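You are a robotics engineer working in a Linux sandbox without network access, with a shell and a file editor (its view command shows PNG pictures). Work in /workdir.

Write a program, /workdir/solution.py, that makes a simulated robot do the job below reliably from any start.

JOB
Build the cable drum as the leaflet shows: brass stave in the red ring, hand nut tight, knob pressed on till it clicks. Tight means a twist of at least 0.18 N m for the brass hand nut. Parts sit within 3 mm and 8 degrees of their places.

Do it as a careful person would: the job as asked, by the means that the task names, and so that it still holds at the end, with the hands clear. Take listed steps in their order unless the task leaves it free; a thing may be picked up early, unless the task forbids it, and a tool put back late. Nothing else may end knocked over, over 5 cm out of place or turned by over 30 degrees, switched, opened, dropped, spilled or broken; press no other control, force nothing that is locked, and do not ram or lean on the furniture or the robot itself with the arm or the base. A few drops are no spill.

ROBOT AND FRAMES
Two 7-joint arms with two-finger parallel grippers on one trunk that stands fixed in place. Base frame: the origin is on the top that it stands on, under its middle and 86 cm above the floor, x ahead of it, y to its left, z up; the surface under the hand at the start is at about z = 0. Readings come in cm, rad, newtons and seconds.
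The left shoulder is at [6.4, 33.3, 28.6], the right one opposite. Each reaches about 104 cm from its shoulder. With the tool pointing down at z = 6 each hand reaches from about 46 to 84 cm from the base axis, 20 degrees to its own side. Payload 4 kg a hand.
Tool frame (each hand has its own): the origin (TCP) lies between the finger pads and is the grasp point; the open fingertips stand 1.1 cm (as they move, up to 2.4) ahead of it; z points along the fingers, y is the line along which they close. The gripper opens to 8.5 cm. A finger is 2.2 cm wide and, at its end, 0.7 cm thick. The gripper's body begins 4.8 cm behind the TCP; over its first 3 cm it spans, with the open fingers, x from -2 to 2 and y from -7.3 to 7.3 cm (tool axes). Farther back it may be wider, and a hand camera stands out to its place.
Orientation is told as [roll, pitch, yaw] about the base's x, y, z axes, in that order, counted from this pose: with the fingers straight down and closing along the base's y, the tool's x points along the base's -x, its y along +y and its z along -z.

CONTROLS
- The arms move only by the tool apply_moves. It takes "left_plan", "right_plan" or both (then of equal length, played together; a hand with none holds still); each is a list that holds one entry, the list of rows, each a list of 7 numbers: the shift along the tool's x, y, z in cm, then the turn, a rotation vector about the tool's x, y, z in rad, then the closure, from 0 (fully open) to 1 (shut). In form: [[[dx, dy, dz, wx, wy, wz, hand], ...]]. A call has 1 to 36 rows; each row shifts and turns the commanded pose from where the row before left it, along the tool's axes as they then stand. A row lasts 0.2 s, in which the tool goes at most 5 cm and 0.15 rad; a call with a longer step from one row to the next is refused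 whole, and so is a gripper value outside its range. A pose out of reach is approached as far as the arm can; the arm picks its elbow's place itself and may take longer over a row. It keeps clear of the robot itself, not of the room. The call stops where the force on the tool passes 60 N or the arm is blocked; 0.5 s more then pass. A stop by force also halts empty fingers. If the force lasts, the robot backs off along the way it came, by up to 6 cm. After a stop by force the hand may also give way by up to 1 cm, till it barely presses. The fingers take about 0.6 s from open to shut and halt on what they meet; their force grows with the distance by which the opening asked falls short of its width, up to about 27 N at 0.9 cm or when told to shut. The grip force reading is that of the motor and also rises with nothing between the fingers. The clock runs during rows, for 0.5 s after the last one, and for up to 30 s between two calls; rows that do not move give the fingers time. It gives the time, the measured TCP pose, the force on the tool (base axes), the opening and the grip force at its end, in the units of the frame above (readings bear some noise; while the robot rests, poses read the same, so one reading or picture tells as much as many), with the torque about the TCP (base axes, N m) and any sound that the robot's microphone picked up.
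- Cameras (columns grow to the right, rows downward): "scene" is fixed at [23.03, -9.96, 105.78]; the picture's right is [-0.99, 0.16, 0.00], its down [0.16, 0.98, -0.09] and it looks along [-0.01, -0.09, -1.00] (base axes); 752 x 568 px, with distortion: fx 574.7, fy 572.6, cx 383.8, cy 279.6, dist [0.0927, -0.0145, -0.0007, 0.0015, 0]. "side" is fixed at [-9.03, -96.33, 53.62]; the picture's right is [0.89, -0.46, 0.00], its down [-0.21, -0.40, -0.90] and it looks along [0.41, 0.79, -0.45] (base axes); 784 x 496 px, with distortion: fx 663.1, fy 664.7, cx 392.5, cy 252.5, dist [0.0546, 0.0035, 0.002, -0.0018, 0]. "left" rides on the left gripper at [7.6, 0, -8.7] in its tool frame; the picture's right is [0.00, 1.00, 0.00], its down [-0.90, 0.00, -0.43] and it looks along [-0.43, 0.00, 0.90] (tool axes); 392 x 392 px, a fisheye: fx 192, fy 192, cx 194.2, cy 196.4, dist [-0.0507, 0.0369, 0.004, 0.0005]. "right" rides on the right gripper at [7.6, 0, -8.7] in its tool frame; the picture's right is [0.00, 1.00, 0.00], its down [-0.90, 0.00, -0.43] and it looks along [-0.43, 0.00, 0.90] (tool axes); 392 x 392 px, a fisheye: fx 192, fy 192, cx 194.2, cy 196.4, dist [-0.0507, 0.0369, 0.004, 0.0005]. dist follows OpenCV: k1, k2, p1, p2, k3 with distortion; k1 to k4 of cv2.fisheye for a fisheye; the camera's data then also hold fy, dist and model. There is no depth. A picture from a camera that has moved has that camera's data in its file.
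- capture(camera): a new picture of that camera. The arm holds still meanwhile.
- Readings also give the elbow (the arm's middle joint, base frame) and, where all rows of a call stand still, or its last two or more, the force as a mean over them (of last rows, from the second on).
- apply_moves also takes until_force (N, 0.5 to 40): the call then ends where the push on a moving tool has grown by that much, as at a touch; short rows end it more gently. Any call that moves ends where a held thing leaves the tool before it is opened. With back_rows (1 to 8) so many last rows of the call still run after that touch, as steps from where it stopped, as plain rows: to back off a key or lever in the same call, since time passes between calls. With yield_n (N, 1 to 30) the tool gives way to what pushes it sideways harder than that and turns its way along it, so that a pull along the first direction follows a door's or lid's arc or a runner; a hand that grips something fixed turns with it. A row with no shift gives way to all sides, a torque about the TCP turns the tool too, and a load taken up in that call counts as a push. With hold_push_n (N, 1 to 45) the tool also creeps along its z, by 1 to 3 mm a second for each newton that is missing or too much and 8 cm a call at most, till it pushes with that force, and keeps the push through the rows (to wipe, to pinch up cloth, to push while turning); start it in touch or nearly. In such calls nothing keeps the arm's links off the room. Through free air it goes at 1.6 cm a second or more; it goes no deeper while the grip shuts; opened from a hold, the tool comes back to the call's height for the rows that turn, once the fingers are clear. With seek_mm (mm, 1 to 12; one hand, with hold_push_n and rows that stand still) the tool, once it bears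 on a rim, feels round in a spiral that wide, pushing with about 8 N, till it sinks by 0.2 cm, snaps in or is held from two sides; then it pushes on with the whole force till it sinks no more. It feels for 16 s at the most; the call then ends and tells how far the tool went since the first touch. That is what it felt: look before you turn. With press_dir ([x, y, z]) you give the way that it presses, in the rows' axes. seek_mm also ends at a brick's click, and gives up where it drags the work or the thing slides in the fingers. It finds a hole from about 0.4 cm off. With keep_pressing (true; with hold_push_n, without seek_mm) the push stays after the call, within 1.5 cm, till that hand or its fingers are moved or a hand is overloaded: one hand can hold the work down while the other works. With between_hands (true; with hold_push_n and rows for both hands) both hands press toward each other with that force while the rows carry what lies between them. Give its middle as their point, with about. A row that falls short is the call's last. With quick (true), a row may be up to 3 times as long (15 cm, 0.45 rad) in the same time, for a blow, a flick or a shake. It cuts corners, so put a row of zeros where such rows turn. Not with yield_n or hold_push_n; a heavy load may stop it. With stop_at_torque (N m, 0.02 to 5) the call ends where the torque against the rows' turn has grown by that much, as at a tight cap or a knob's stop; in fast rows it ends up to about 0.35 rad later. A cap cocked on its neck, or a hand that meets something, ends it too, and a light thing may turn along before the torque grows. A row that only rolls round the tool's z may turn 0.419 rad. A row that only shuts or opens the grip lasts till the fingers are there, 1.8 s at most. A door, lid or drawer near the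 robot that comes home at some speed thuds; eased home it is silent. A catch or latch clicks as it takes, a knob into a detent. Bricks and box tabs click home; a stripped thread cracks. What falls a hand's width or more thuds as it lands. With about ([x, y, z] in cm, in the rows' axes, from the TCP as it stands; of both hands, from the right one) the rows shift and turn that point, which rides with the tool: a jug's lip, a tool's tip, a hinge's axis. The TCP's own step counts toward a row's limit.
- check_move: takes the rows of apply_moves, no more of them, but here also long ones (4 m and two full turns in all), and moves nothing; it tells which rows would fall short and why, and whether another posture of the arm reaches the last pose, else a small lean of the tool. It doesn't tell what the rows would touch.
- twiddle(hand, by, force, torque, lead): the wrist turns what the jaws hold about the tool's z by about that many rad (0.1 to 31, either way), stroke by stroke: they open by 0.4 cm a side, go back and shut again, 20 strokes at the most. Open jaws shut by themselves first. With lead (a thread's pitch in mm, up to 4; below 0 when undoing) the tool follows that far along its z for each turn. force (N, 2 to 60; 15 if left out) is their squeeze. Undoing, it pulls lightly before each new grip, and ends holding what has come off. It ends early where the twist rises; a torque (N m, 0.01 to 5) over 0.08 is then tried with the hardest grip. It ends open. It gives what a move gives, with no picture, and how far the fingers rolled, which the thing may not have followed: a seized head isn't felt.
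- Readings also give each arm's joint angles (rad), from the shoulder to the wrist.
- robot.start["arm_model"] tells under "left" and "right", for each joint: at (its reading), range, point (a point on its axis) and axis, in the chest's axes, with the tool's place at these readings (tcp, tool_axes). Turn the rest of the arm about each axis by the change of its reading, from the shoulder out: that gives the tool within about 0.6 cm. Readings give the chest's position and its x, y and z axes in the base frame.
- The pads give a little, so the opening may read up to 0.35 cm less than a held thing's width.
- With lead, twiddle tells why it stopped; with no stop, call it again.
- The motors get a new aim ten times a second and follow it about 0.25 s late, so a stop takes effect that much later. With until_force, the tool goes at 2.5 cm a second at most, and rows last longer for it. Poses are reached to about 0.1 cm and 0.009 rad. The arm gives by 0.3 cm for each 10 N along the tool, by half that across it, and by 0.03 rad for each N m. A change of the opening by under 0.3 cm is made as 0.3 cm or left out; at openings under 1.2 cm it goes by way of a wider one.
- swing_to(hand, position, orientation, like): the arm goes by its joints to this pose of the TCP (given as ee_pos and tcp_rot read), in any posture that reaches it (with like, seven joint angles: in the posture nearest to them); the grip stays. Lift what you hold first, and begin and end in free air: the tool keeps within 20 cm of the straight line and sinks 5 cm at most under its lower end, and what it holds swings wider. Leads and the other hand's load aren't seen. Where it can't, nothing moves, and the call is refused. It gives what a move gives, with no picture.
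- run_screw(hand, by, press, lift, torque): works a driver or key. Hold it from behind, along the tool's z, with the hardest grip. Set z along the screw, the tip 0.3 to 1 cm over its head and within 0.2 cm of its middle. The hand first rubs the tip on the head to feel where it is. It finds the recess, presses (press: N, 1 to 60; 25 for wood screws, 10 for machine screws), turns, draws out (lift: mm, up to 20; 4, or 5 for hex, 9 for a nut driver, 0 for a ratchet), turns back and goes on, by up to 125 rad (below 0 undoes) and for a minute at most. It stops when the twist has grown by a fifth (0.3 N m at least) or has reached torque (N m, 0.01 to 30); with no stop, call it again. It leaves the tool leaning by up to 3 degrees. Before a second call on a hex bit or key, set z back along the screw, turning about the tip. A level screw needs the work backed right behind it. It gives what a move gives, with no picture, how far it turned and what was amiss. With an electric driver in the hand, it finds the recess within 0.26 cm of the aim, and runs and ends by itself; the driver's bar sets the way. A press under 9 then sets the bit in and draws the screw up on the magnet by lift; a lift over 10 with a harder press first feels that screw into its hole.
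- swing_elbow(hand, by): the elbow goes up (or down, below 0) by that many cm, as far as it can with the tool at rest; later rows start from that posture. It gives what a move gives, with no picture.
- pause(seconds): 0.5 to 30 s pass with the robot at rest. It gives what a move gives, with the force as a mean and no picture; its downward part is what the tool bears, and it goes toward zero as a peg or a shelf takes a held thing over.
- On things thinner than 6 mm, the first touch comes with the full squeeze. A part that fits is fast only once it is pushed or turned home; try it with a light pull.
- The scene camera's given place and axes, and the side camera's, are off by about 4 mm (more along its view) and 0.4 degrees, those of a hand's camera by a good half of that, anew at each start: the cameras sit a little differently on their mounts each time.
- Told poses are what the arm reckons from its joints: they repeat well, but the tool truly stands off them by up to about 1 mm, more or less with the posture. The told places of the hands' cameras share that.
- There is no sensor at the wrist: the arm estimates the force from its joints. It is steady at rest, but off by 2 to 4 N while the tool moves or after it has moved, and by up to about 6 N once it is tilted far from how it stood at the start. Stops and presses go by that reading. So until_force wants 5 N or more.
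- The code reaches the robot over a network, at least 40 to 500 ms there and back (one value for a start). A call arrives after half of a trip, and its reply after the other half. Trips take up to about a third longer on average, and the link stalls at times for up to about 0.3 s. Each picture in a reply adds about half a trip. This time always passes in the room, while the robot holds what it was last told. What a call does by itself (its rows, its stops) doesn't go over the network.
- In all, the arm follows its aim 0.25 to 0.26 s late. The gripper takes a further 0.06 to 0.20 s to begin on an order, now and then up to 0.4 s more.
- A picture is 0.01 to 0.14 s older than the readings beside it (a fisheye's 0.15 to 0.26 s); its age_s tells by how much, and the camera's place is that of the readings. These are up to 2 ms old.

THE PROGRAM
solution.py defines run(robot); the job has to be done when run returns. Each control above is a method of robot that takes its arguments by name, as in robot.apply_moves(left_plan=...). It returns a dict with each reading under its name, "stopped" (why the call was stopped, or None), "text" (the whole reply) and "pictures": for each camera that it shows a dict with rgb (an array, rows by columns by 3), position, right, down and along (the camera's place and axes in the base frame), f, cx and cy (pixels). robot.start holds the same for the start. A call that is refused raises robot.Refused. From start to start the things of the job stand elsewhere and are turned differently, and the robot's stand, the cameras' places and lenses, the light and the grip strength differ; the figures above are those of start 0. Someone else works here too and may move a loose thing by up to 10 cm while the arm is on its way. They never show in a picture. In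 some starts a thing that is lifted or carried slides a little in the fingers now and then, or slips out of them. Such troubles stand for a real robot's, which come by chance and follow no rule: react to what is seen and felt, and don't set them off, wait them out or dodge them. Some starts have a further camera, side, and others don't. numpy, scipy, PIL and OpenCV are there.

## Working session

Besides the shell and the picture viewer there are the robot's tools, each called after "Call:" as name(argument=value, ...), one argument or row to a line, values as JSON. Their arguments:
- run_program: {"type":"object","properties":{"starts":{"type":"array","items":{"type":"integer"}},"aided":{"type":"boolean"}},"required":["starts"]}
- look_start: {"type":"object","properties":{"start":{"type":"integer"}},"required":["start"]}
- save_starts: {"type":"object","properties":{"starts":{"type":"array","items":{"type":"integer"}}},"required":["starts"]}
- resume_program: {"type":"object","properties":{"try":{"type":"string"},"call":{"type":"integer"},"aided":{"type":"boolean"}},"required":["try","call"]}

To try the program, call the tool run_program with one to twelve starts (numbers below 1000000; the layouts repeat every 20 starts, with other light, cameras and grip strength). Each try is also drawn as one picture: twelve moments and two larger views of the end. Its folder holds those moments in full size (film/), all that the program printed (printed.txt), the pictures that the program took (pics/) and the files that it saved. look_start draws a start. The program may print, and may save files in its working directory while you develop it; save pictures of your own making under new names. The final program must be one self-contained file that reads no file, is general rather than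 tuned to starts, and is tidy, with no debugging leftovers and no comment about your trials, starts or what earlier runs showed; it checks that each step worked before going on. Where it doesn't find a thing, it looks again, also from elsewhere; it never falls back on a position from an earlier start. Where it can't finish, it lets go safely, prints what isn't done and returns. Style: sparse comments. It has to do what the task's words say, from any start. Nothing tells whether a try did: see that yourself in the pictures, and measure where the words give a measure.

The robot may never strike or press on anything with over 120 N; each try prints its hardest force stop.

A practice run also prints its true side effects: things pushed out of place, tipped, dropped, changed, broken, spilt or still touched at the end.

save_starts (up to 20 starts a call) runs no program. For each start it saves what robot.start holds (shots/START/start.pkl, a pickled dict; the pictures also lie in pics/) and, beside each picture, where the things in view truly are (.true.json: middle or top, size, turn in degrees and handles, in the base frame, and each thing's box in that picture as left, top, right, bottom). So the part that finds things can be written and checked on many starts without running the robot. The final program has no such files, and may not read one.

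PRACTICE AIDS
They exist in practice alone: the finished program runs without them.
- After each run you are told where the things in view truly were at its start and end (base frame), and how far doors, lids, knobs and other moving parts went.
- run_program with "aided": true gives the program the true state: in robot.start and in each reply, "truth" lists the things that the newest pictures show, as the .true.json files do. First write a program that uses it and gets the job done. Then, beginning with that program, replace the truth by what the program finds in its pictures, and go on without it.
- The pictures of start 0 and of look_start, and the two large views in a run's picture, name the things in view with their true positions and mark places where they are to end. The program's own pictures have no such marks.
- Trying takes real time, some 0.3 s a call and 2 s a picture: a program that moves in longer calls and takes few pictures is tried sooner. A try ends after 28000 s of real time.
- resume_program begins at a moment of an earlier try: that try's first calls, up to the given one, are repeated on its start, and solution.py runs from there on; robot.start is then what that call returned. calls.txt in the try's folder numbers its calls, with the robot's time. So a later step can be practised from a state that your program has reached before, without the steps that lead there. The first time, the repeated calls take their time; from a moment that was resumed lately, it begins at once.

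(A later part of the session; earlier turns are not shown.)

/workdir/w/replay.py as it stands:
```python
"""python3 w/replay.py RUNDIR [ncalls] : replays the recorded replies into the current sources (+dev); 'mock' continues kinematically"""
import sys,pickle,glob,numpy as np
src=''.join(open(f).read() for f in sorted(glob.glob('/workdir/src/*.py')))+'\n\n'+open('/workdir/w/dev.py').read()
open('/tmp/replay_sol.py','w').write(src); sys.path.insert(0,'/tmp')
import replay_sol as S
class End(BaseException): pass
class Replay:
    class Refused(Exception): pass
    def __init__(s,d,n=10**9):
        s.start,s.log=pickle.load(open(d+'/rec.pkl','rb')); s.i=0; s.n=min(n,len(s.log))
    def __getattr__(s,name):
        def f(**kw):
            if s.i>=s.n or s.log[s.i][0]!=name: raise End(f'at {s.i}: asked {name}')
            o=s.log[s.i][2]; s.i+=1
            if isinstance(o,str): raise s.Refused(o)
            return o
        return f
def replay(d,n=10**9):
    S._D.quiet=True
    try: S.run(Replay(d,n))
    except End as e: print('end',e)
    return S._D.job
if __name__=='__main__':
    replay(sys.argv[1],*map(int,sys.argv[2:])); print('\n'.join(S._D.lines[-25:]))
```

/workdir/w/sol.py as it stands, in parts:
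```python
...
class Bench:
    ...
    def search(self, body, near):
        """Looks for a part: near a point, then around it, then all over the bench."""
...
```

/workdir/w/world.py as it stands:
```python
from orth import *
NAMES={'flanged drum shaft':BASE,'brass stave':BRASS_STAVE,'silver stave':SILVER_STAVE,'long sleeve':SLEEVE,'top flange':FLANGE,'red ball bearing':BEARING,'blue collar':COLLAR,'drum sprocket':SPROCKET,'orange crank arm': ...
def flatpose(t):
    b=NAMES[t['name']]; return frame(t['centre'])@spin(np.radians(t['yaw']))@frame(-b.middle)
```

Call:
run_program(
  starts=[0,1,2,3,4,5,6,7,8,9,10,11],
  aided=true,
)

```text
start 0: the program ran to its end; ended at 416 s after 157 calls; force stops 0; side effects: bench block was pushed out of place; picture: runs/010_start0/film.png
truly, at the start (base frame, cm): flanged drum shaft middle [32.2, -15.1, 7.4], turned 31.0 degrees; brass stave middle [28.6, 4.5, 4.5], turned -90.0 degrees; silver stave middle [28.6, -1.3, 4.5], turned -90.0 degrees; silver stave middle [22.6, 10.3, 4.5], turned -90.0 degrees; silver stave middle [22.6, 4.5, 4.5], turned -90.0 degrees; silver stave middle [22.6, -1.3, 4.5], turned -90.0 degrees; silver stave middle [28.6, 10.3, 4.5], turned -90.0 degrees; long sleeve middle [22.6, -30.7, 3.5], turned -90.0 degrees; top flange middle [38.1, 4.5, 2.1], turned -90.0 degrees; red ball bearing middle [26.1, -47.4, 0.5], turned 111.0 degrees; blue collar middle [22.5, -36.1, 1.7], turned 70.0 degrees; drum sprocket middle [29.1, -33.5, 1.7], turned -90.0 degrees; orange crank arm middle [37.1, -49.9, 1.5], turned 47.0 degrees; thick washer middle [29.1, -42.0, 2.0], turned -90.0 degrees; brass hand nut middle [35.6, -40.5, 1.8], turned 90.0 degrees; black crank knob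 middle [40.2, -29.1, 2.8], turned 59.0 degrees
truly, at the end (base frame, cm): flanged drum shaft middle [37.6, -16.3, 7.4], turned 31.0 degrees; brass stave middle [28.6, 4.5, 4.5], turned -90.0 degrees; silver stave middle [28.6, -1.3, 4.5], turned -90.0 degrees; silver stave middle [22.6, 10.3, 4.5], turned -90.0 degrees; silver stave middle [22.6, 4.5, 4.5], turned -90.0 degrees; silver stave middle [22.6, -1.3, 4.5], turned -90.0 degrees; silver stave middle [28.6, 10.3, 4.5], turned -90.0 degrees; long sleeve middle [32.3, -14.9, 3.7], turned -15.0 degrees; top flange middle [38.1, 4.5, 2.1], turned -90.0 degrees; red ball bearing middle [26.1, -47.4, 0.5], turned 111.0 degrees; blue collar middle [22.5, -36.1, 1.7], turned 70.0 degrees; drum sprocket middle [29.1, -33.5, 1.7], turned -90.0 degrees; orange crank arm middle [37.1, -49.9, 1.5], turned 47.0 degrees; thick washer middle [29.1, -42.0, 2.0], turned -90.0 degrees; brass hand nut middle [35.6, -40.5, 1.8], turned 90.0 degrees; black crank knob middle [40.2, -29.1, 2.8], turned 59.0 degrees
Stopped: the drum is not where it was. Not done: sleeve, silver stave, silver stave, silver stave, silver stave, silver stave, brass stave, top flange, bearing, collar, sprocket, crank arm, washer, hand nut, knob.
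[108] FOUND sleeve [44.34 23.39  1.29] from [ 35.44 -64.87   3.15] | err [21.74 54.09 -2.21] tilt 90.0/0
[108] MAKE ROOM sleeve
[130] FOUND sleeve [ 22.58 -30.74   3.5 ] from [ 41.99 -22.12   2.47] | err [-0.02 -0.04 -0.  ] tilt 0.0/0
[157] TROUBLE the drum is not where it was (merit 0.64 gap 3.49)
calls 157 sim 415.3 real 973 robot 562

start 1: the program ran to its end; ended at 328 s after 176 calls; force stops 0; side effects: drum stave2 is still touched; picture: runs/010_start1/film.png
truly, at the start (base frame, cm): flanged drum shaft middle [31.8, 26.1, 7.4], turned -145.0 degrees; brass stave middle [47.2, 38.1, 4.5], turned -131.0 degrees; silver stave middle [43.4, 33.7, 4.5], turned -131.0 degrees; silver stave middle [46.5, 46.4, 4.5], turned -131.0 degrees; silver stave middle [42.7, 42.1, 4.5], turned -131.0 degrees; silver stave middle [38.9, 37.7, 4.5], turned -131.0 degrees; silver stave middle [51.0, 42.5, 4.5], turned -131.0 degrees; long sleeve middle [28.4, 16.4, 1.3], turned -40.0 degrees; top flange middle [53.4, 22.3, 2.1], turned 38.0 degrees; red ball bearing middle [12.8, -9.3, 0.5], turned 167.0 degrees; blue collar middle [14.2, -2.2, 1.2], turned -86.0 degrees; drum sprocket middle [20.5, 9.7, 1.7], turned -130.0 degrees; orange crank arm middle [24.9, -6.5, 2.5], turned -93.0 degrees; thick washer middle [15.1, 3.1, 2.0], turned -130.0 degrees; brass hand nut middle [7.2, 6.2, 1.8], turned -7.0 degrees; black crank knob middle [28.3, 7.8, 2.8], turned -3.0 degrees
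truly, at the end (base frame, cm): flanged drum shaft middle [31.8, 26.1, 7.4], turned -145.0 degrees; brass stave middle [47.2, 38.1, 4.5], turned -131.0 degrees; silver stave middle [27.7, 25.7, 3.7], turned -101.0 degrees; silver stave middle [35.1, 26.1, 14.2], turned 124.0 degrees; silver stave middle [34.2, 22.6, 3.7], turned -131.0 degrees; silver stave middle [38.9, 37.7, 4.5], turned -131.0 degrees; silver stave middle [30.0, 22.4, 3.7], turned -131.0 degrees; long sleeve middle [31.8, 26.1, 3.7], turned -3.0 degrees; top flange middle [53.4, 22.3, 2.1], turned 38.0 degrees; red ball bearing middle [12.8, -9.3, 0.5], turned 167.0 degrees; blue collar middle [14.2, -2.2, 1.2], turned -86.0 degrees; drum sprocket middle [20.5, 9.7, 1.7], turned -130.0 degrees; orange crank arm middle [24.9, -6.5, 2.5], turned -93.0 degrees; thick washer middle [15.1, 3.1, 2.0], turned -130.0 degrees; brass hand nut middle [7.2, 6.2, 1.8], turned -7.0 degrees; black crank knob middle [28.3, 7.8, 2.8], turned -3.0 degrees
Stopped: there is no place to lay the silver stave down. Not done: silver stave, silver stave, brass stave, top flange, bearing, collar, sprocket, crank arm, washer, hand nut, knob.
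[175] TROUBLE the silver stave does not go on (merit 0.38 gap 1.36)
[176] TROUBLE there is no place to lay the silver stave down (merit 0.38 gap 1.36)
calls 176 sim 328.3 real 1365 robot 530

start 2: the program ran to its end; ended at 611 s after 195 calls; force stops 0; side effects: bench block was pushed out of place; picture: runs/010_start2/film.png
truly, at the start (base frame, cm): flanged drum shaft middle [32.6, 28.6, 7.4], turned -130.0 degrees; brass stave middle [51.3, 40.1, 4.5], turned -128.0 degrees; silver stave middle [47.8, 35.5, 4.5], turned -128.0 degrees; silver stave middle [50.1, 48.3, 4.5], turned -128.0 degrees; silver stave middle [46.6, 43.8, 4.5], turned -128.0 degrees; silver stave middle [43.0, 39.2, 4.5], turned -128.0 degrees; silver stave middle [54.9, 44.7, 4.5], turned -128.0 degrees; long sleeve middle [23.0, 26.8, 1.3], turned -11.0 degrees; top flange middle [58.3, 24.8, 2.1], turned 144.0 degrees; red ball bearing middle [17.9, 15.3, 1.5], turned -137.0 degrees; blue collar middle [12.5, 8.9, 1.7], turned -160.0 degrees; drum sprocket middle [30.1, 14.3, 1.7], turned 138.0 degrees; orange crank arm middle [23.2, -3.0, 2.5], turned 66.0 degrees; thick washer middle [18.4, 6.8, 2.0], turned -137.0 degrees; brass hand nut middle [12.9, -0.2, 0.8], turned -78.0 degrees; black crank knob middle [37.3, 7.6, 2.8], turned -25.0 degrees
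truly, at the end (base frame, cm): flanged drum shaft middle [32.6, 28.6, 7.4], turned -130.0 degrees; brass stave middle [51.3, 40.1, 4.5], turned -128.0 degrees; silver stave middle [47.8, 35.5, 4.5], turned -128.0 degrees; silver stave middle [50.1, 48.3, 4.5], turned -128.0 degrees; silver stave middle [46.6, 43.8, 4.5], turned -128.0 degrees; silver stave middle [43.0, 39.2, 4.5], turned -128.0 degrees; silver stave middle [54.9, 44.7, 4.5], turned -128.0 degrees; long sleeve middle [-10.1, -31.4, -60.1], turned -10.0 degrees; top flange middle [58.3, 24.8, 2.1], turned 144.0 degrees; red ball bearing middle [17.9, 15.3, 1.5], turned -137.0 degrees; blue collar middle [12.5, 8.9, 1.7], turned -160.0 degrees; drum sprocket middle [30.1, 14.3, 1.7], turned 138.0 degrees; orange crank arm middle [23.2, -3.0, 2.5], turned 66.0 degrees; thick washer middle [18.4, 6.8, 2.0], turned -137.0 degrees; brass hand nut middle [12.9, -0.2, 0.8], turned -78.0 degrees; black crank knob middle [37.3, 7.6, 2.8], turned -25.0 degrees
Stopped: the sleeve is not where it was. Not done: sleeve, silver stave, silver stave, silver stave, silver stave, silver stave, brass stave, top flange, bearing, collar, sprocket, crank arm, washer, hand nut, knob.
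[45] TROUBLE the arm was stopped on its way: stopped in row 6 (left hand): the held thing left the tool; the commanded pose is now
[55]  seated False dz -0.20 sup 0.25 | err [42.58 59.98 63.6 ] tilt 0.0/90
[130] FOUND sleeve [75.74 41.84  1.29] from [32.51 28.57 20.2 ] | err [85.84 73.24 61.39] tilt 90.0/90
[135] TROUBLE the sleeve has shifted (merit 0.20 gap 3.4)
[135] MAKE ROOM sleeve
[143] TROUBLE the sleeve has shifted (merit 0.23 gap 6.8)
[144] MAKE ROOM sleeve
[168] FOUND sleeve [40.8  17.74  1.29] from [39.97 15.63  1.37] | err [50.9  49.14 61.39] tilt 90.0/90
calls 195 sim 610.2 real 1411 robot 878

start 3: the program ran to its end; ended at 813 s after 433 calls; force stops 0; side effects: drum crank is still touched; picture: runs/010_start3/film.png
truly, at the start (base frame, cm): flanged drum shaft middle [36.9, 19.3, 7.4], turned -127.0 degrees; brass stave middle [49.1, 35.2, 4.5], turned -133.0 degrees; silver stave middle [45.1, 31.0, 4.5], turned -133.0 degrees; silver stave middle [48.7, 43.5, 4.5], turned -133.0 degrees; silver stave middle [44.7, 39.3, 4.5], turned -133.0 degrees; silver stave middle [40.7, 35.1, 4.5], turned -133.0 degrees; silver stave middle [53.0, 39.4, 4.5], turned -133.0 degrees; long sleeve middle [17.2, 23.6, 1.3], turned 5.0 degrees; top flange middle [62.7, 31.9, 2.1], turned 44.0 degrees; red ball bearing middle [10.6, 11.7, 1.3], turned -86.0 degrees; blue collar middle [9.1, 0.2, 0.7], turned 172.0 degrees; drum sprocket middle [22.9, 8.4, 1.7], turned -65.0 degrees; orange crank arm middle [16.4, -2.4, 2.5], turned -121.0 degrees; thick washer middle [15.4, 1.2, 2.0], turned -132.0 degrees; brass hand nut middle [21.6, -7.6, 1.8], turned 176.0 degrees; black crank knob middle [43.6, 7.7, 1.5], turned -100.0 degrees
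truly, at the end (base frame, cm): flanged drum shaft middle [37.0, 19.4, 7.4], turned -127.0 degrees; brass stave middle [33.6, 21.9, 3.7], turned -142.0 degrees; silver stave middle [36.5, 15.2, 3.7], turned -172.0 degrees; silver stave middle [40.8, 21.1, 3.7], turned 128.0 degrees; silver stave middle [40.3, 16.9, 3.7], turned -141.0 degrees; silver stave middle [37.4, 23.6, 3.7], turned 83.0 degrees; silver stave middle [33.2, 17.7, 3.7], turned 158.0 degrees; long sleeve middle [37.0, 19.5, 3.7], turned -139.0 degrees; top flange middle [37.0, 19.4, 7.3], turned 53.0 degrees; red ball bearing middle [37.0, 19.4, 8.9], turned -119.0 degrees; drum sprocket middle [37.0, 19.4, 11.5], turned -12.0 degrees; orange crank arm middle [35.1, 17.1, 19.3], turned -130.0 degrees; thick washer middle [15.4, 1.2, 2.0], turned -132.0 degrees; brass hand nut middle [21.6, -7.6, 1.8], turned 176.0 degrees; black crank knob middle [43.6, 7.7, 1.5], turned -100.0 degrees; crank board middle [21.3, 3.2, 1.1], turned -132.0 degrees
Stopped: there is no place to lay the crank arm down. Not done: crank arm, washer, hand nut, knob.
[235] MAKE ROOM bearing
[269] FOUND bearing [35.66  7.46  0.5 ] from [35.64  7.45  0.42] | err [-0.04 -0.04 -0.  ] tilt 0.0/0
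[295] MAKE ROOM collar
[332] FOUND collar [35.79  7.64  0.68] from [35.8   7.62  0.67] | err [-0.01  0.04 -0.02] tilt 0.0/0
[416]  seated False dz -0.71 sup 0.47 | err [ 0.13  0.24 -0.35] tilt 0.1/15 dyaw 0.8
[433] TROUBLE the drum is not where it was (merit 0.41 gap 2.31)
[433] TROUBLE there is no place to lay the crank arm down (merit 0.41 gap 2.31)
calls 433 sim 813.2 real 1655 robot 1303

start 4: the program ran to its end; ended at 978 s after 548 calls; force stops 0; side effects: none; picture: runs/010_start4/film.png
truly, at the start (base frame, cm): flanged drum shaft middle [35.4, 28.1, 7.4], turned -126.0 degrees; brass stave middle [49.8, 42.4, 4.5], turned -126.0 degrees; silver stave middle [46.4, 37.7, 4.5], turned -126.0 degrees; silver stave middle [48.3, 50.6, 4.5], turned -126.0 degrees; silver stave middle [44.9, 45.9, 4.5], turned -126.0 degrees; silver stave middle [41.5, 41.2, 4.5], turned -126.0 degrees; silver stave middle [53.2, 47.1, 4.5], turned -126.0 degrees; long sleeve middle [21.6, 19.6, 3.5], turned -133.0 degrees; top flange middle [57.5, 36.8, 2.1], turned -126.0 degrees; red ball bearing middle [21.1, -0.9, 1.3], turned 70.0 degrees; blue collar middle [32.3, 1.3, 1.7], turned 85.0 degrees; drum sprocket middle [24.4, 13.1, 1.7], turned -133.0 degrees; orange crank arm middle [15.5, 17.2, 2.5], turned 132.0 degrees; thick washer middle [18.6, 6.9, 2.0], turned -133.0 degrees; brass hand nut middle [11.7, 1.0, 0.8], turned -174.0 degrees; black crank knob middle [40.1, 16.0, 1.5], turned -83.0 degrees
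truly, at the end (base frame, cm): flanged drum shaft middle [35.4, 28.1, 7.4], turned -126.0 degrees; brass stave middle [32.0, 30.5, 3.7], turned -110.0 degrees; silver stave middle [31.6, 26.3, 3.7], turned -111.0 degrees; silver stave middle [39.2, 29.7, 3.7], turned -141.0 degrees; silver stave middle [38.8, 25.6, 3.7], turned 113.0 degrees; silver stave middle [35.8, 32.2, 3.7], turned -126.0 degrees; silver stave middle [35.0, 23.8, 3.7], turned -142.0 degrees; long sleeve middle [35.5, 28.0, 3.7], turned -109.0 degrees; top flange middle [35.4, 28.0, 7.3], turned 174.0 degrees; red ball bearing middle [35.4, 28.0, 8.9], turned 77.0 degrees; blue collar middle [35.5, 28.0, 10.1], turned 97.0 degrees; drum sprocket middle [35.5, 28.1, 11.5], turned -66.0 degrees; orange crank arm middle [33.6, 25.5, 13.2], turned -126.0 degrees; thick washer middle [35.4, 28.1, 13.5], turned -95.0 degrees; brass hand nut middle [35.4, 28.1, 14.8], turned 18.0 degrees; black crank knob middle [32.5, 25.0, 13.9], turned -18.0 degrees
Stopped: the knob is not in sight. Not done: knob.
[466]  seated False dz -0.27 sup 0.20 | err [-0.62 -1.72  0.62] tilt 0.0/87
[548] TROUBLE the knob is not in sight (merit 0.12 gap 3.87)
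calls 548 sim 977.2 real 2105 robot 1775

start 5: the program ran to its end; ended at 978 s after 573 calls; force stops 0; side effects: none; picture: runs/010_start5/film.png
truly, at the start (base frame, cm): flanged drum shaft middle [41.2, 22.4, 7.4], turned 33.0 degrees; brass stave middle [49.0, 41.5, 4.5], turned -130.0 degrees; silver stave middle [45.3, 37.1, 4.5], turned -130.0 degrees; silver stave middle [48.2, 49.8, 4.5], turned -130.0 degrees; silver stave middle [44.5, 45.4, 4.5], turned -130.0 degrees; silver stave middle [40.7, 41.0, 4.5], turned -130.0 degrees; silver stave middle [52.8, 45.9, 4.5], turned -130.0 degrees; long sleeve middle [22.2, 23.1, 3.5], turned -96.0 degrees; top flange middle [56.3, 35.3, 2.1], turned -130.0 degrees; red ball bearing middle [18.1, -7.9, 0.5], turned 166.0 degrees; blue collar middle [10.7, 4.0, 0.7], turned -73.0 degrees; drum sprocket middle [26.7, 19.7, 1.7], turned 137.0 degrees; orange crank arm middle [27.9, -1.9, 2.8], turned -156.0 degrees; thick washer middle [18.2, 8.3, 2.0], turned -132.0 degrees; brass hand nut middle [26.8, 9.0, 1.8], turned 35.0 degrees; black crank knob middle [35.9, -1.2, 1.5], turned -162.0 degrees
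truly, at the end (base frame, cm): flanged drum shaft middle [41.2, 22.4, 7.4], turned 22.0 degrees; brass stave middle [42.8, 18.5, 3.7], turned -143.0 degrees; silver stave middle [43.9, 25.8, 3.7], turned -144.0 degrees; silver stave middle [37.1, 23.1, 3.7], turned -144.0 degrees; silver stave middle [39.7, 26.3, 3.7], turned -129.0 degrees; silver stave middle [38.6, 19.2, 3.7], turned -144.0 degrees; silver stave middle [45.3, 21.8, 3.7], turned 52.0 degrees; long sleeve middle [41.2, 22.4, 3.7], turned -75.0 degrees; top flange middle [41.3, 22.5, 7.3], turned -159.0 degrees; red ball bearing middle [41.2, 22.4, 8.9], turned -144.0 degrees; blue collar middle [41.2, 22.4, 10.1], turned -40.0 degrees; drum sprocket middle [32.4, 33.6, 0.7], turned -171.0 degrees; orange crank arm middle [27.9, -1.9, 2.8], turned -156.0 degrees; thick washer middle [18.2, 8.3, 2.0], turned -132.0 degrees; brass hand nut middle [26.8, 9.0, 1.8], turned 35.0 degrees; black crank knob middle [35.9, -1.2, 1.5], turned -162.0 degrees
Stopped: the arm was stopped on its way: stopped (left hand): the held thing left the tool; the commanded pose is now the measured one. Not done: sprocket, crank arm, washer, hand nut, knob.
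[333] TROUBLE the sprocket does not go on (merit 0.36 gap 2.56)
[344] FOUND sprocket [33.2  46.99  0.65] from [33.22 47.12  0.37] | err [-0.   -0.01 -0.05] tilt 0.0/0 dyaw 0.5
[393] TROUBLE the sprocket does not go on (merit 0.21 gap 2.56)
[404] FOUND sprocket [33.24 47.21  0.65] from [33.31 47.13  0.55] | err [ 0.04  0.01 -0.05] tilt 0.0/0 dyaw 0.0
[453] TROUBLE the sprocket does not go on (merit 0.38 gap 2.56)
[464] FOUND sprocket [33.18 46.92  0.65] from [33.17 47.14  0.25] | err [-0.02  0.02 -0.05] tilt 0.0/0 dyaw -0.8
[513] TROUBLE the sprocket does not go on (merit 0.22 gap 2.56)
[524] FOUND sprocket [33.4  47.33  0.65] from [33.39 47.28  0.66] | err [-0.    0.03 -0.05] tilt 0.0/0 dyaw -0.0
calls 573 sim 977.8 real 2083 robot 1886

start 6: the program ran to its end; ended at 694 s after 300 calls; force stops 0; side effects: none; picture: runs/010_start6/film.png
truly, at the start (base frame, cm): flanged drum shaft middle [34.6, 27.2, 7.4], turned 142.0 degrees; brass stave middle [52.8, 39.9, 4.5], turned -138.0 degrees; silver stave middle [48.5, 36.0, 4.5], turned -138.0 degrees; silver stave middle [53.1, 48.2, 4.5], turned -138.0 degrees; silver stave middle [48.8, 44.3, 4.5], turned -138.0 degrees; silver stave middle [44.5, 40.4, 4.5], turned -138.0 degrees; silver stave middle [57.1, 43.8, 4.5], turned -138.0 degrees; long sleeve middle [19.6, 20.8, 3.5], turned 133.0 degrees; top flange middle [56.4, 24.0, 2.1], turned 130.0 degrees; red ball bearing middle [7.1, 6.5, 0.5], turned -17.0 degrees; blue collar middle [24.7, -4.7, 1.7], turned 86.0 degrees; drum sprocket middle [24.9, 12.6, 1.7], turned -138.0 degrees; orange crank arm middle [32.1, 1.6, 3.3], turned 45.0 degrees; thick washer middle [18.6, 6.9, 2.0], turned -138.0 degrees; brass hand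 nut middle [24.1, 3.1, 1.8], turned 42.0 degrees; black crank knob middle [31.5, 13.0, 2.8], turned -141.0 degrees
truly, at the end (base frame, cm): flanged drum shaft middle [34.6, 27.2, 7.4], turned 142.0 degrees; brass stave middle [52.8, 39.9, 4.5], turned -138.0 degrees; silver stave middle [32.0, 23.9, 3.7], turned -128.0 degrees; silver stave middle [53.1, 48.2, 4.5], turned -138.0 degrees; silver stave middle [35.5, 24.5, 3.8], turned -142.0 degrees; silver stave middle [30.4, 27.8, 3.7], turned -143.0 degrees; silver stave middle [33.0, 31.1, 3.7], turned 172.0 degrees; long sleeve middle [34.6, 27.3, 3.7], turned 170.0 degrees; top flange middle [56.4, 24.0, 2.1], turned 130.0 degrees; red ball bearing middle [7.1, 6.5, 0.5], turned -17.0 degrees; blue collar middle [24.7, -4.7, 1.7], turned 86.0 degrees; drum sprocket middle [24.9, 12.6, 1.7], turned -138.0 degrees; orange crank arm middle [32.1, 1.6, 3.3], turned 45.0 degrees; thick washer middle [18.6, 6.9, 2.0], turned -138.0 degrees; brass hand nut middle [24.1, 3.1, 1.8], turned 42.0 degrees; black crank knob middle [31.5, 13.0, 2.8], turned -141.0 degrees
Stopped: the silver stave is not in sight. Not done: silver stave, silver stave, brass stave, top flange, bearing, collar, sprocket, crank arm, washer, hand nut, knob.
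[167]  seated False dz -0.42 sup 0.54 | err [-0.05 -0.06 -0.42] tilt 0.2/0
[198]  seated False dz 1.31 sup 0.26 | err [ 0.63 -1.16  1.21] tilt 0.1/26
[203] TROUBLE the silver stave has shifted (merit 0.30 gap 3.25)
[210] TROUBLE the silver stave is not where it was (merit 0.19 gap 3.25)
[221]  seated False dz 0.20 sup 0.14 | err [ 0.62 -1.18  0.1 ] tilt 0.0/26
[300] TROUBLE the silver stave is not in sight (merit 0.03 gap 3.25)
calls 300 sim 693.3 real 1649 robot 1068

start 7: the program ran to its end; ended at 915 s after 537 calls; force stops 0; side effects: none; picture: runs/010_start7/film.png
truly, at the start (base frame, cm): flanged drum shaft middle [30.5, -15.9, 7.4], turned -178.0 degrees; brass stave middle [30.7, 3.7, 4.5], turned -92.0 degrees; silver stave middle [30.5, -2.1, 4.5], turned -92.0 degrees; silver stave middle [24.9, 9.7, 4.5], turned -92.0 degrees; silver stave middle [24.7, 3.9, 4.5], turned -92.0 degrees; silver stave middle [24.5, -1.9, 4.5], turned -92.0 degrees; silver stave middle [30.9, 9.5, 4.5], turned -92.0 degrees; long sleeve middle [23.4, -26.5, 1.3], turned -170.0 degrees; top flange middle [40.2, 3.4, 2.1], turned -92.0 degrees; red ball bearing middle [19.5, -46.4, 1.5], turned -53.0 degrees; blue collar middle [34.7, -48.1, 1.2], turned -119.0 degrees; drum sprocket middle [22.6, -37.9, 1.7], turned 170.0 degrees; orange crank arm middle [40.5, -42.5, 2.9], turned -48.0 degrees; thick washer middle [27.8, -44.5, 2.0], turned -79.0 degrees; brass hand nut middle [26.4, -50.3, 0.8], turned -137.0 degrees; black crank knob middle [26.5, -25.7, 1.5], turned 10.0 degrees
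truly, at the end (base frame, cm): flanged drum shaft middle [30.4, -15.9, 7.4], turned -178.0 degrees; brass stave middle [30.2, -11.7, 3.7], turned 152.0 degrees; silver stave middle [26.9, -18.1, 3.7], turned -88.0 degrees; silver stave middle [34.1, -17.8, 3.7], turned -88.0 degrees; silver stave middle [30.6, -20.0, 3.7], turned -88.0 degrees; silver stave middle [33.9, -13.6, 3.7], turned -79.0 degrees; silver stave middle [26.7, -13.9, 3.7], turned -88.0 degrees; long sleeve middle [30.4, -15.9, 3.7], turned -68.0 degrees; top flange middle [30.4, -15.9, 7.3], turned 122.0 degrees; red ball bearing middle [30.4, -15.9, 8.9], turned 56.0 degrees; blue collar middle [30.4, -15.9, 10.1], turned -101.0 degrees; drum sprocket middle [30.4, -15.9, 11.5], turned 2.0 degrees; orange crank arm middle [27.5, -16.0, 13.5], turned -178.0 degrees; thick washer middle [30.5, -15.9, 13.2], turned -14.0 degrees; brass hand nut middle [30.4, -15.9, 14.2], turned -141.0 degrees; black crank knob middle [22.9, -8.3, 1.4], turned -100.0 degrees
Stopped: neither hand can take the knob. Not done: knob.
[354] TROUBLE the hand was stopped on its way up: stopped in row 7 (right hand): the held thing left the tool; the commanded pose 
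[360] FOUND crank arm [ 36.5  -39.63   2.45] from [ 39.79 -43.1   12.52] | err [ 0.    0.07 -0.05] tilt 0.0/0 dyaw 1.1
[530]  seated False dz 0.08 sup 0.14 | err [ 1.53 -7.79 13.47] tilt 0.0/88
[537] FOUND knob [22.85 -8.24  1.54] from [ 24.39 -15.9   16.07] | err [-0.05  0.06  0.14] tilt 104.0/88
[537] MAKE ROOM knob
[537] TROUBLE neither hand can take the knob (merit 0.04 gap 3.81)
[537] MAKE ROOM knob
[537] TROUBLE neither hand can take the knob (merit 0.04 gap 3.81)
calls 537 sim 914.9 real 2292 robot 1841

start 8: the program ran to its end; ended at 939 s after 499 calls; force stops 0; side effects: none; picture: runs/010_start8/film.png
truly, at the start (base frame, cm): flanged drum shaft middle [31.3, 29.9, 7.4], turned 76.0 degrees; brass stave middle [54.1, 39.6, 4.5], turned -130.0 degrees; silver stave middle [50.4, 35.2, 4.5], turned -130.0 degrees; silver stave middle [53.3, 47.9, 4.5], turned -130.0 degrees; silver stave middle [49.6, 43.5, 4.5], turned -130.0 degrees; silver stave middle [45.8, 39.0, 4.5], turned -130.0 degrees; silver stave middle [57.9, 44.0, 4.5], turned -130.0 degrees; long sleeve middle [23.7, 20.7, 3.5], turned -31.0 degrees; top flange middle [57.6, 27.3, 2.1], turned 147.0 degrees; red ball bearing middle [23.5, -2.3, 1.5], turned -98.0 degrees; blue collar middle [13.3, 12.2, 1.7], turned 104.0 degrees; drum sprocket middle [26.3, 13.9, 1.7], turned -126.0 degrees; orange crank arm middle [33.0, 1.8, 3.3], turned -135.0 degrees; thick washer middle [19.2, 6.3, 2.0], turned -135.0 degrees; brass hand nut middle [16.2, 2.7, 1.0], turned 20.0 degrees; black crank knob middle [30.2, 6.7, 2.8], turned -81.0 degrees
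truly, at the end (base frame, cm): flanged drum shaft middle [31.3, 29.9, 7.4], turned 76.0 degrees; brass stave middle [35.4, 28.9, 3.7], turned -118.0 degrees; silver stave middle [30.2, 33.9, 3.7], turned -137.0 degrees; silver stave middle [32.5, 25.9, 3.7], turned -134.0 degrees; silver stave middle [28.4, 26.8, 3.7], turned -104.0 degrees; silver stave middle [27.3, 30.9, 3.7], turned -119.0 degrees; silver stave middle [34.3, 32.8, 3.7], turned 121.0 degrees; long sleeve middle [31.3, 29.8, 3.7], turned -15.0 degrees; top flange middle [31.4, 29.9, 7.3], turned 135.0 degrees; red ball bearing middle [31.4, 29.9, 8.9], turned -101.0 degrees; blue collar middle [31.4, 29.9, 10.1], turned 168.0 degrees; drum sprocket middle [31.3, 29.9, 11.5], turned -105.0 degrees; orange crank arm middle [32.0, 32.7, 13.5], turned 76.0 degrees; thick washer middle [31.3, 29.8, 13.2], turned -122.0 degrees; brass hand nut middle [31.3, 29.9, 14.2], turned 102.0 degrees; black crank knob middle [32.8, 35.7, 14.8], turned -35.0 degrees

calls 499 sim 938.8 real 2849 robot 2004

start 9: the program ran to its end; ended at 323 s after 162 calls; force stops 0; side effects: drum stave1 is still touched; picture: runs/010_start9/film.png
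truly, at the start (base frame, cm): flanged drum shaft middle [34.0, 28.0, 7.4], turned 82.0 degrees; brass stave middle [49.8, 41.7, 4.5], turned -133.0 degrees; silver stave middle [45.9, 37.5, 4.5], turned -133.0 degrees; silver stave middle [49.3, 50.1, 4.5], turned -133.0 degrees; silver stave middle [45.4, 45.8, 4.5], turned -133.0 degrees; silver stave middle [41.5, 41.5, 4.5], turned -133.0 degrees; silver stave middle [53.7, 46.0, 4.5], turned -133.0 degrees; long sleeve middle [22.6, 18.9, 3.5], turned -135.0 degrees; top flange middle [57.7, 24.5, 1.9], turned -42.0 degrees; red ball bearing middle [18.5, 14.8, 1.5], turned -135.0 degrees; blue collar middle [33.3, -3.4, 1.3], turned 39.0 degrees; drum sprocket middle [25.2, 12.3, 1.7], turned -135.0 degrees; orange crank arm middle [18.2, -1.5, 1.5], turned -64.0 degrees; thick washer middle [19.2, 6.3, 2.0], turned -135.0 degrees; brass hand nut middle [29.0, 5.5, 1.8], turned -132.0 degrees; black crank knob middle [36.5, 7.2, 2.8], turned -32.0 degrees
truly, at the end (base frame, cm): flanged drum shaft middle [26.5, 33.9, 7.4], turned 82.0 degrees; brass stave middle [49.8, 41.7, 4.5], turned -133.0 degrees; silver stave middle [25.0, 37.6, 14.0], turned -113.0 degrees; silver stave middle [49.3, 50.1, 4.5], turned -133.0 degrees; silver stave middle [45.4, 45.8, 4.5], turned -133.0 degrees; silver stave middle [41.5, 41.5, 4.5], turned -133.0 degrees; silver stave middle [29.1, 37.2, 3.7], turned -27.0 degrees; long sleeve middle [26.5, 33.9, 3.7], turned -97.0 degrees; top flange middle [57.7, 24.5, 1.9], turned -42.0 degrees; red ball bearing middle [18.5, 14.8, 1.5], turned -135.0 degrees; blue collar middle [33.3, -3.4, 1.3], turned 39.0 degrees; drum sprocket middle [25.2, 12.3, 1.7], turned -135.0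 degrees; orange crank arm middle [18.2, -1.5, 1.5], turned -64.0 degrees; thick washer middle [19.2, 6.3, 2.0], turned -135.0 degrees; brass hand nut middle [29.0, 5.5, 1.8], turned -132.0 degrees; black crank knob middle [36.5, 7.2, 2.8], turned -32.0 degrees
Stopped: there is no place to lay the silver stave down. Not done: silver stave, silver stave, silver stave, silver stave, brass stave, top flange, bearing, collar, sprocket, crank arm, washer, hand nut, knob.
[84]  seated False dz 0.83 sup 0.19 | err [-11.01   2.65   3.83] tilt 0.0/90
[90] FOUND silver stave [40.13 34.47  0.7 ] from [29.06 37.2   3.37] | err [ 0.03 -0.03 -0.  ] tilt 90.0/90
[161] TROUBLE the silver stave does not go on (merit 0.28 gap 1.39)
[162] TROUBLE there is no place to lay the silver stave down (merit 0.28 gap 1.39)
calls 162 sim 322.4 real 712 robot 507

start 10: the program ran to its end; ended at 727 s after 298 calls; force stops 0; side effects: none; picture: runs/010_start10/film.png
truly, at the start (base frame, cm): flanged drum shaft middle [31.1, 28.9, 7.4], turned 56.0 degrees; brass stave middle [49.3, 38.2, 4.5], turned -136.0 degrees; silver stave middle [45.2, 34.2, 4.5], turned -136.0 degrees; silver stave middle [49.3, 46.6, 4.5], turned -136.0 degrees; silver stave middle [45.1, 42.5, 4.5], turned -136.0 degrees; silver stave middle [41.0, 38.5, 4.5], turned -136.0 degrees; silver stave middle [53.5, 42.3, 4.5], turned -136.0 degrees; long sleeve middle [19.4, 26.1, 1.3], turned 43.0 degrees; top flange middle [57.7, 24.5, 2.1], turned -68.0 degrees; red ball bearing middle [16.4, 13.3, 1.5], turned -122.0 degrees; blue collar middle [10.5, 11.4, 1.7], turned -32.0 degrees; drum sprocket middle [25.2, 12.3, 1.7], turned -135.0 degrees; orange crank arm middle [21.0,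 -3.1, 1.5], turned -44.0 degrees; thick washer middle [19.2, 6.3, 2.0], turned -135.0 degrees; brass hand nut middle [11.7, 4.4, 0.8], turned -31.0 degrees; black crank knob middle [41.2, 6.1, 1.8], turned -83.0 degrees
truly, at the end (base frame, cm): flanged drum shaft middle [31.1, 28.9, 7.4], turned 56.0 degrees; brass stave middle [49.3, 38.2, 4.5], turned -136.0 degrees; silver stave middle [31.4, 33.1, 3.7], turned 146.0 degrees; silver stave middle [25.0, 22.0, 0.7], turned 45.0 degrees; silver stave middle [27.3, 27.0, 3.7], turned -139.0 degrees; silver stave middle [27.6, 31.3, 3.7], turned -139.0 degrees; silver stave middle [34.9, 30.7, 3.7], turned -81.0 degrees; long sleeve middle [31.1, 28.9, 3.7], turned 77.0 degrees; top flange middle [57.7, 24.5, 2.1], turned -68.0 degrees; red ball bearing middle [16.4, 13.3, 1.5], turned -122.0 degrees; blue collar middle [10.5, 11.4, 1.7], turned -32.0 degrees; drum sprocket middle [25.2, 12.3, 1.7], turned -135.0 degrees; orange crank arm middle [21.0, -3.1, 1.5], turned -44.0 degrees; thick washer middle [19.2, 6.3, 2.0], turned -135.0 degrees; brass hand nut middle [11.7, 4.4, 0.8], turned -31.0 degrees; black crank knob middle [41.2, 6.1, 1.8], turned -83.0 degrees
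Stopped: the silver stave is not in sight. Not done: silver stave, brass stave, top flange, bearing, collar, sprocket, crank arm, washer, hand nut, knob.
[64]  seated False dz -0.50 sup 0.63 | err [ 0.03 -0.04 -0.5 ] tilt 0.2/0
[219]  seated False dz 0.49 sup 0.12 | err [ 3.49 -2.33  0.49] tilt 0.0/0
[298] TROUBLE the silver stave is not in sight (merit 0.02 gap 2.25)
calls 298 sim 726.1 real 1838 robot 1137

start 11: the program ran to its end; ended at 1130 s after 634 calls; force stops 0; side effects: none; picture: runs/010_start11/film.png
truly, at the start (base frame, cm): flanged drum shaft middle [31.9, -16.4, 7.4], turned -19.0 degrees; brass stave middle [28.6, 4.5, 4.5], turned -90.0 degrees; silver stave middle [28.6, -1.3, 4.5], turned -90.0 degrees; silver stave middle [22.7, 10.3, 4.5], turned -90.0 degrees; silver stave middle [22.6, 4.5, 4.5], turned -90.0 degrees; silver stave middle [22.6, -1.3, 4.5], turned -90.0 degrees; silver stave middle [28.7, 10.3, 4.5], turned -90.0 degrees; long sleeve middle [15.3, -25.6, 1.3], turned -114.0 degrees; top flange middle [38.1, 4.4, 2.1], turned -90.0 degrees; red ball bearing middle [38.0, -43.6, 1.5], turned -39.0 degrees; blue collar middle [29.9, -49.8, 0.7], turned 50.0 degrees; drum sprocket middle [29.1, -33.5, 1.7], turned -90.0 degrees; orange crank arm middle [42.9, -39.0, 3.3], turned -171.0 degrees; thick washer middle [29.1, -42.0, 2.0], turned -90.0 degrees; brass hand nut middle [19.0, -46.7, 1.0], turned -57.0 degrees; black crank knob middle [37.5, -28.0, 2.8], turned -79.0 degrees
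truly, at the end (base frame, cm): flanged drum shaft middle [31.4, -14.6, 7.4], turned -19.0 degrees; brass stave middle [30.0, -18.6, 3.7], turned 79.0 degrees; silver stave middle [35.5, -13.8, 3.7], turned 160.0 degrees; silver stave middle [28.6, -11.4, 3.7], turned -94.0 degrees; silver stave middle [32.7, -10.7, 3.7], turned -94.0 degrees; silver stave middle [27.2, -15.4, 3.7], turned -64.0 degrees; silver stave middle [34.1, -17.9, 3.7], turned -65.0 degrees; long sleeve middle [31.4, -14.7, 3.7], turned -131.0 degrees; top flange middle [31.4, -14.6, 7.3], turned -79.0 degrees; red ball bearing middle [31.4, -14.7, 8.9], turned 18.0 degrees; blue collar middle [31.4, -14.6, 10.1], turned 62.0 degrees; drum sprocket middle [31.4, -14.6, 11.5], turned -23.0 degrees; orange crank arm middle [34.2, -15.6, 13.3], turned -19.0 degrees; thick washer middle [31.4, -14.7, 13.4], turned 11.0 degrees; brass hand nut middle [19.0, -46.7, 1.0], turned -57.0 degrees; black crank knob middle [37.5, -28.0, 2.8], turned -79.0 degrees
Stopped: neither hand can take the washer. Not done: washer, hand nut, knob.
[67]  seated False dz -0.56 sup 0.65 | err [ 0.05 -0.05 -0.56] tilt 0.0/0
[99]  seated False dz -0.44 sup 0.61 | err [ 0.09 -0.04 -0.44] tilt 0.1/0
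[144] TROUBLE the sleeve does not go on (merit 0.41 gap 2.53)
[156] FOUND sleeve [ 41.24 -21.45   2.5 ] from [ 41.14 -21.82   2.5 ] | err [ 0.04 -0.05 -0.  ] tilt 0.0/0
[332]  seated False dz 1.29 sup 0.20 | err [1.45 3.54 3.59] tilt 0.1/72
[409] FOUND brass stave [ 28.67 -22.24   1.4 ] from [ 30.05 -18.62   4.14] | err [ 0.07 -0.04 -0.  ] tilt 71.8/72
[511]  seated False dz -0.33 sup 0.62 | err [ 0.04  0.03 -0.33] tilt 0.0/0
[634]  seated False dz -0.35 sup 0.60 | err [ 0.06  0.13 -0.54] tilt 0.0/7
calls 634 sim 1129.7 real 2446 robot 1804
```

```bash
cd /workdir
cut -c1-190 runs/010_start0/dev.txt | head -50; echo; grep -h MOVED runs/010_start*/dev.txt | cut -c1-150 | head -30
```

```text
[56] MOVED flanged drum shaft [32.2, -15.1, 7.4] -> [37.6, -16.3, 7.4] 0 tcp [ 16.62 -30.04  25.49]
[108] FOUND sleeve [44.34 23.39  1.29] from [ 35.44 -64.87   3.15] | err [21.74 54.09 -2.21] tilt 90.0/0
[108] stock done; hand right mount [-0.13  0.05  0.4 ] t 255.8
[108] MAKE ROOM sleeve
[108] TAKE sleeve [44.34 23.39  1.29] tilt 90 cost 2.0 lean 180 w 5.0/6.8 right t 255.8
[112]  part d [0.22 0.07 0.  ] merit 0.27 sup 0.58 | err [21.96 54.15 -2.21] tilt 90.0/0
[115]  part d [ 0.2   0.11 -0.  ] merit 0.22 sup 0.48 | err [22.16 54.26 -2.21] tilt 90.0/0
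[119]  held gap 5.0
[122] stopped stopped in row 22 (right hand): the force on the tool changed by as much as was asked; the commanded pose now lies on the row's line, as far along as the tool g
[130] FOUND sleeve [ 22.58 -30.74   3.5 ] from [ 41.99 -22.12   2.47] | err [-0.02 -0.04 -0.  ] tilt 0.0/0
[130] TAKE sleeve [ 22.58 -30.74   3.5 ] tilt 0 cost 3.1 lean 45 w 2.6/4.4 right t 358.9
[135]  part d [ 0.05  0.05 -0.  ] merit 0.55 sup 0.75 | err [ 0.03  0.01 -0.  ] tilt 0.0/0
[138]  part d [ 0.01 -0.    0.  ] merit 0.64 sup 0.81 | err [ 0.04  0.01 -0.  ] tilt 0.0/0
[142]  held gap 2.52
[145]  load d [-0.02  0.01 -0.02] [-0.   0.5  0. ] sup [0.66 0.69 0.69 0.61] loose dz 0.14 | err [-0.03  0.04  0.  ] tilt 0.6/0
[145]  drum d [ 0.11 -0.  ] 12.5 sup 0.34 | err [-5.24  1.24 -0.05] tilt 0.0/0 dyaw 12.1
[148]  load d [ 0. -0.  0.] [ 0.   0.2 -0. ] sup [0.65 0.68 0.68 0.52] loose dz 0.10 | err [-0.   -0.02  0.05] tilt 0.2/1
[148]  drum d [-0.01  0.15] 1.4 sup 0.30 | err [-5.25  1.38 -0.05] tilt 0.0/0 dyaw 13.5
[151]  load d [ 0.   -0.01  0.  ] [0. 0. 0.] sup [0.69 0.73 0.73 0.64] loose dz 0.11 | err [-0.02  0.06  0.02] tilt 0.2/1
[151]  drum d [-0.13  0.09] 0.5 sup 0.26 | err [-5.38  1.48 -0.05] tilt 0.0/0 dyaw 14.1
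[153] stopped stopped in row 29 (right hand): the force on the tool changed by as much as was asked; the commanded pose now lies on the row's line, as far along as the tool g
[153]  down to [-0.04 -0.16  0.01] F [-0.1 -1.4  2.7] 
[157] TROUBLE the drum is not where it was (merit 0.64 gap 3.49)

[56] MOVED flanged drum shaft [32.2, -15.1, 7.4] -> [37.6, -16.3, 7.4] 0 tcp [ 16.62 -30.04  25.49]
[544] MOVED brass stave [43.5, 18.9, 3.7] -> [42.8, 18.5, 3.7] 0 tcp [41.29 22.33 15.66]
[10] MOVED flanged drum shaft [34.0, 28.0, 7.4] -> [26.5, 33.9, 7.4] 0 tcp [38.06 26.29 18.87]
```

```bash
cd /workdir && cat > w/stats.py <<'E'
import re,glob,sys,numpy as np,collections
np.set_printoptions(precision=2,suppress=True,linewidth=200)
S=collections.defaultdict(list)
def vec(s): return np.array([float(x) for x in s.split()])
for f in sorted(sum([glob.glob(f'runs/{p}_start*/dev.txt') for p in sys.argv[1:]],[])):
    part=None
    for l in open(f):
        m=re.search(r'TAKE (\D+?) \[',l)
        if m: part=m[1]
        e=re.search(r'err \[(.*?)\]',l); e=vec(e[1]) if e else None; ok=e is None or np.linalg.norm(e)<.5
        if ' part d' in l: S['part merit',part,ok].append(float(re.search(r'merit (\S+)',l)[1])); 
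        if ' part d' in l and ok and e is not None: S['part err',part,ok].append(np.linalg.norm(e))
        if ' drum d' in l:
            S['drum sup',part,ok].append(float(re.search(r'sup (\S+)',l)[1]))
            if e is not None and ok: S['drum err',part,ok].append(np.linalg.norm(e[:2])); S['drum yaw',part,ok].append(abs(float(re.search(r'dyaw (\S+)',l)[1])))
        if ' load d' in l:
            s=vec(re.search(r'sup \[(.*?)\]',l)[1]); S['load sup',part,ok].append(s[0] if 'SLID' not in l else s.max())
            if e is not None: S['load err',part,True].append(np.linalg.norm(e[:2]))
            if 'loose dz' in l: S['loose dz',part,True].append(float(re.search(r'loose dz (\S+)',l)[1]))
        if ' seated True' in l: S['seat dz',part,ok].append(float(re.search(r'dz (\S+)',l)[1])); S['seat sup',part,ok].append(float(re.search(r'sup (\S+)',l)[1]))
last=None
for k in sorted(S,key=str):
    if k[0]!=last: print('\n'+k[0],end=': '); last=k[0]
    v=np.array(S[k]); print(f"{k[1][:3]}{'' if k[2] else '!'}({len(v)}) {v.min():.2f}/{np.median(v):.2f}/{v.max():.2f}",end='; ')
E
python3 w/stats.py 010; echo; grep -h "SLID" runs/010_start*/dev.txt | wc -l;  grep -c "left the tool" runs/010_start*/dev.txt
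```

```text
drum err: bea(19) 0.01/0.05/0.09; bra(24) 0.02/0.05/0.07; col(27) 0.00/0.05/0.13; cra(19) 0.01/0.05/0.09; han(17) 0.02/0.04/0.11; kno(12) 0.04/0.09/0.13; sil(160) 0.00/0.05/0.17; sle(56) 0.02/0.07/0.16; spr(63) 0.01/0.05/0.16; top(18) 0.01/0.07/0.15; was(17) 0.01/0.07/0.12; 
drum sup: bea(19) 0.50/0.54/0.61; bra(24) 0.51/0.61/0.71; col(27) 0.48/0.60/0.67; cra(19) 0.47/0.55/0.92; han(17) 0.40/0.45/0.51; kno(12) 0.42/0.55/0.62; sil(160) 0.44/0.66/0.87; sle!(3) 0.26/0.30/0.34; sle(56) 0.39/0.72/0.91; spr(63) 0.38/0.52/0.63; top(18) 0.47/0.53/0.74; was(17) 0.41/0.53/0.58; 
drum yaw: bea(19) 0.00/1.90/2.80; bra(24) 0.00/0.30/0.60; col(27) 0.00/1.60/2.80; cra(19) 0.30/1.00/4.90; han(17) 0.20/1.40/2.20; kno(12) 0.40/0.80/1.10; sil(160) 0.00/0.30/2.30; sle(56) 0.00/0.35/2.20; spr(63) 0.00/1.30/3.00; top(18) 0.00/0.40/1.70; was(17) 0.00/0.80/2.30; 
load err: bea(13) 0.01/0.05/0.08; bra(15) 0.01/0.07/0.40; col(17) 0.02/0.06/0.11; cra(13) 0.03/0.13/0.29; han(11) 0.03/0.16/0.28; kno(6) 0.02/0.10/0.36; sil(108) 0.01/0.08/1.28; sle(38) 0.01/0.06/0.56; spr(55) 0.01/0.10/0.60; top(12) 0.01/0.05/0.10; was(11) 0.01/0.13/0.39; 
load sup: bea(13) 0.59/0.64/0.71; bra!(3) 0.61/0.72/0.73; bra(12) 0.45/0.57/0.62; col(17) 0.59/0.67/0.77; cra!(2) 0.73/0.75/0.77; cra(11) 0.59/0.68/0.82; han(11) 0.54/0.66/0.74; kno!(1) 0.76/0.76/0.76; kno(5) 0.63/0.80/0.93; sil!(12) 0.30/0.54/0.75; sil(96) 0.36/0.60/0.77; sle!(1) 0.62/0.62/0.62; sle(37) 0.56/0.62/0.80; spr!(7) 0.33/0.37/0.43; spr(48) 0.21/0.33/0.56; top(12) 0.61/0.65/0.69; was!(3) 0.60/0.71/0.72; was(8) 0.55/0.62/0.78; 
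loose dz: bea(13) -0.29/-0.20/-0.09; bra(14) -0.20/-0.10/0.06; col(15) -0.00/0.09/0.26; cra(8) -0.41/0.01/0.07; han(9) 0.01/0.10/0.33; kno(4) -0.38/-0.09/0.02; sil(97) -0.57/-0.06/0.28; sle(35) -0.22/-0.05/0.17; spr(51) -0.65/-0.04/0.25; top(12) -0.11/-0.04/0.01; was(6) -0.44/-0.16/0.23; 
part err: bea(14) 0.02/0.07/0.18; bra(14) 0.02/0.05/0.07; col(15) 0.02/0.07/0.41; cra(12) 0.05/0.10/0.23; han(6) 0.03/0.05/0.27; kno(6) 0.06/0.07/0.13; sil(93) 0.00/0.07/0.47; sle(28) 0.01/0.07/0.45; spr(22) 0.05/0.07/0.11; top(12) 0.04/0.06/0.11; was(8) 0.03/0.07/0.14; 
part merit: bea(14) 0.45/0.50/0.57; bra(14) 0.26/0.35/0.44; col!(1) 0.32/0.32/0.32; col(15) 0.27/0.61/0.72; cra!(2) 0.38/0.40/0.41; cra(12) 0.38/0.48/0.55; han(6) 0.21/0.34/0.44; kno(6) 0.26/0.36/0.37; sil!(3) 0.29/0.30/0.30; sil(93) 0.23/0.37/0.45; sle!(13) 0.20/0.25/0.49; sle(28) 0.33/0.48/0.64; spr(22) 0.21/0.36/0.48; top(12) 0.59/0.62/0.65; was(8) 0.28/0.40/0.44; 
seat dz: bea(6) -0.22/-0.11/-0.01; bra(6) -0.27/-0.10/0.13; col(6) -0.26/-0.02/0.28; cra(4) -0.25/-0.10/-0.06; han(3) 0.73/0.74/0.78; kno(1) -0.05/-0.05/-0.05; sil(41) -0.31/-0.12/0.26; sle(10) -0.16/-0.03/0.15; spr(5) 0.06/0.17/0.27; top(6) -0.27/-0.07/0.00; was(3) -0.01/0.11/0.17; 
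seat sup: bea(6) 0.45/0.72/0.85; bra(6) 0.55/0.58/0.65; col(6) 0.47/0.49/0.63; cra(4) 0.38/0.43/0.60; han(3) 0.45/0.57/0.68; kno(1) 0.68/0.68/0.68; sil(41) 0.34/0.57/0.76; sle(10) 0.52/0.69/0.81; spr(5) 0.55/0.58/0.66; top(6) 0.44/0.61/0.67; was(3) 0.53/0.60/0.75; 
35
runs/010_start0/dev.txt:0
runs/010_start1/dev.txt:0
runs/010_start10/dev.txt:0
runs/010_start11/dev.txt:0
runs/010_start2/dev.txt:2
runs/010_start3/dev.txt:0
runs/010_start4/dev.txt:0
runs/010_start5/dev.txt:3
runs/010_start6/dev.txt:0
runs/010_start7/dev.txt:2
runs/010_start8/dev.txt:0
runs/010_start9/dev.txt:0
```

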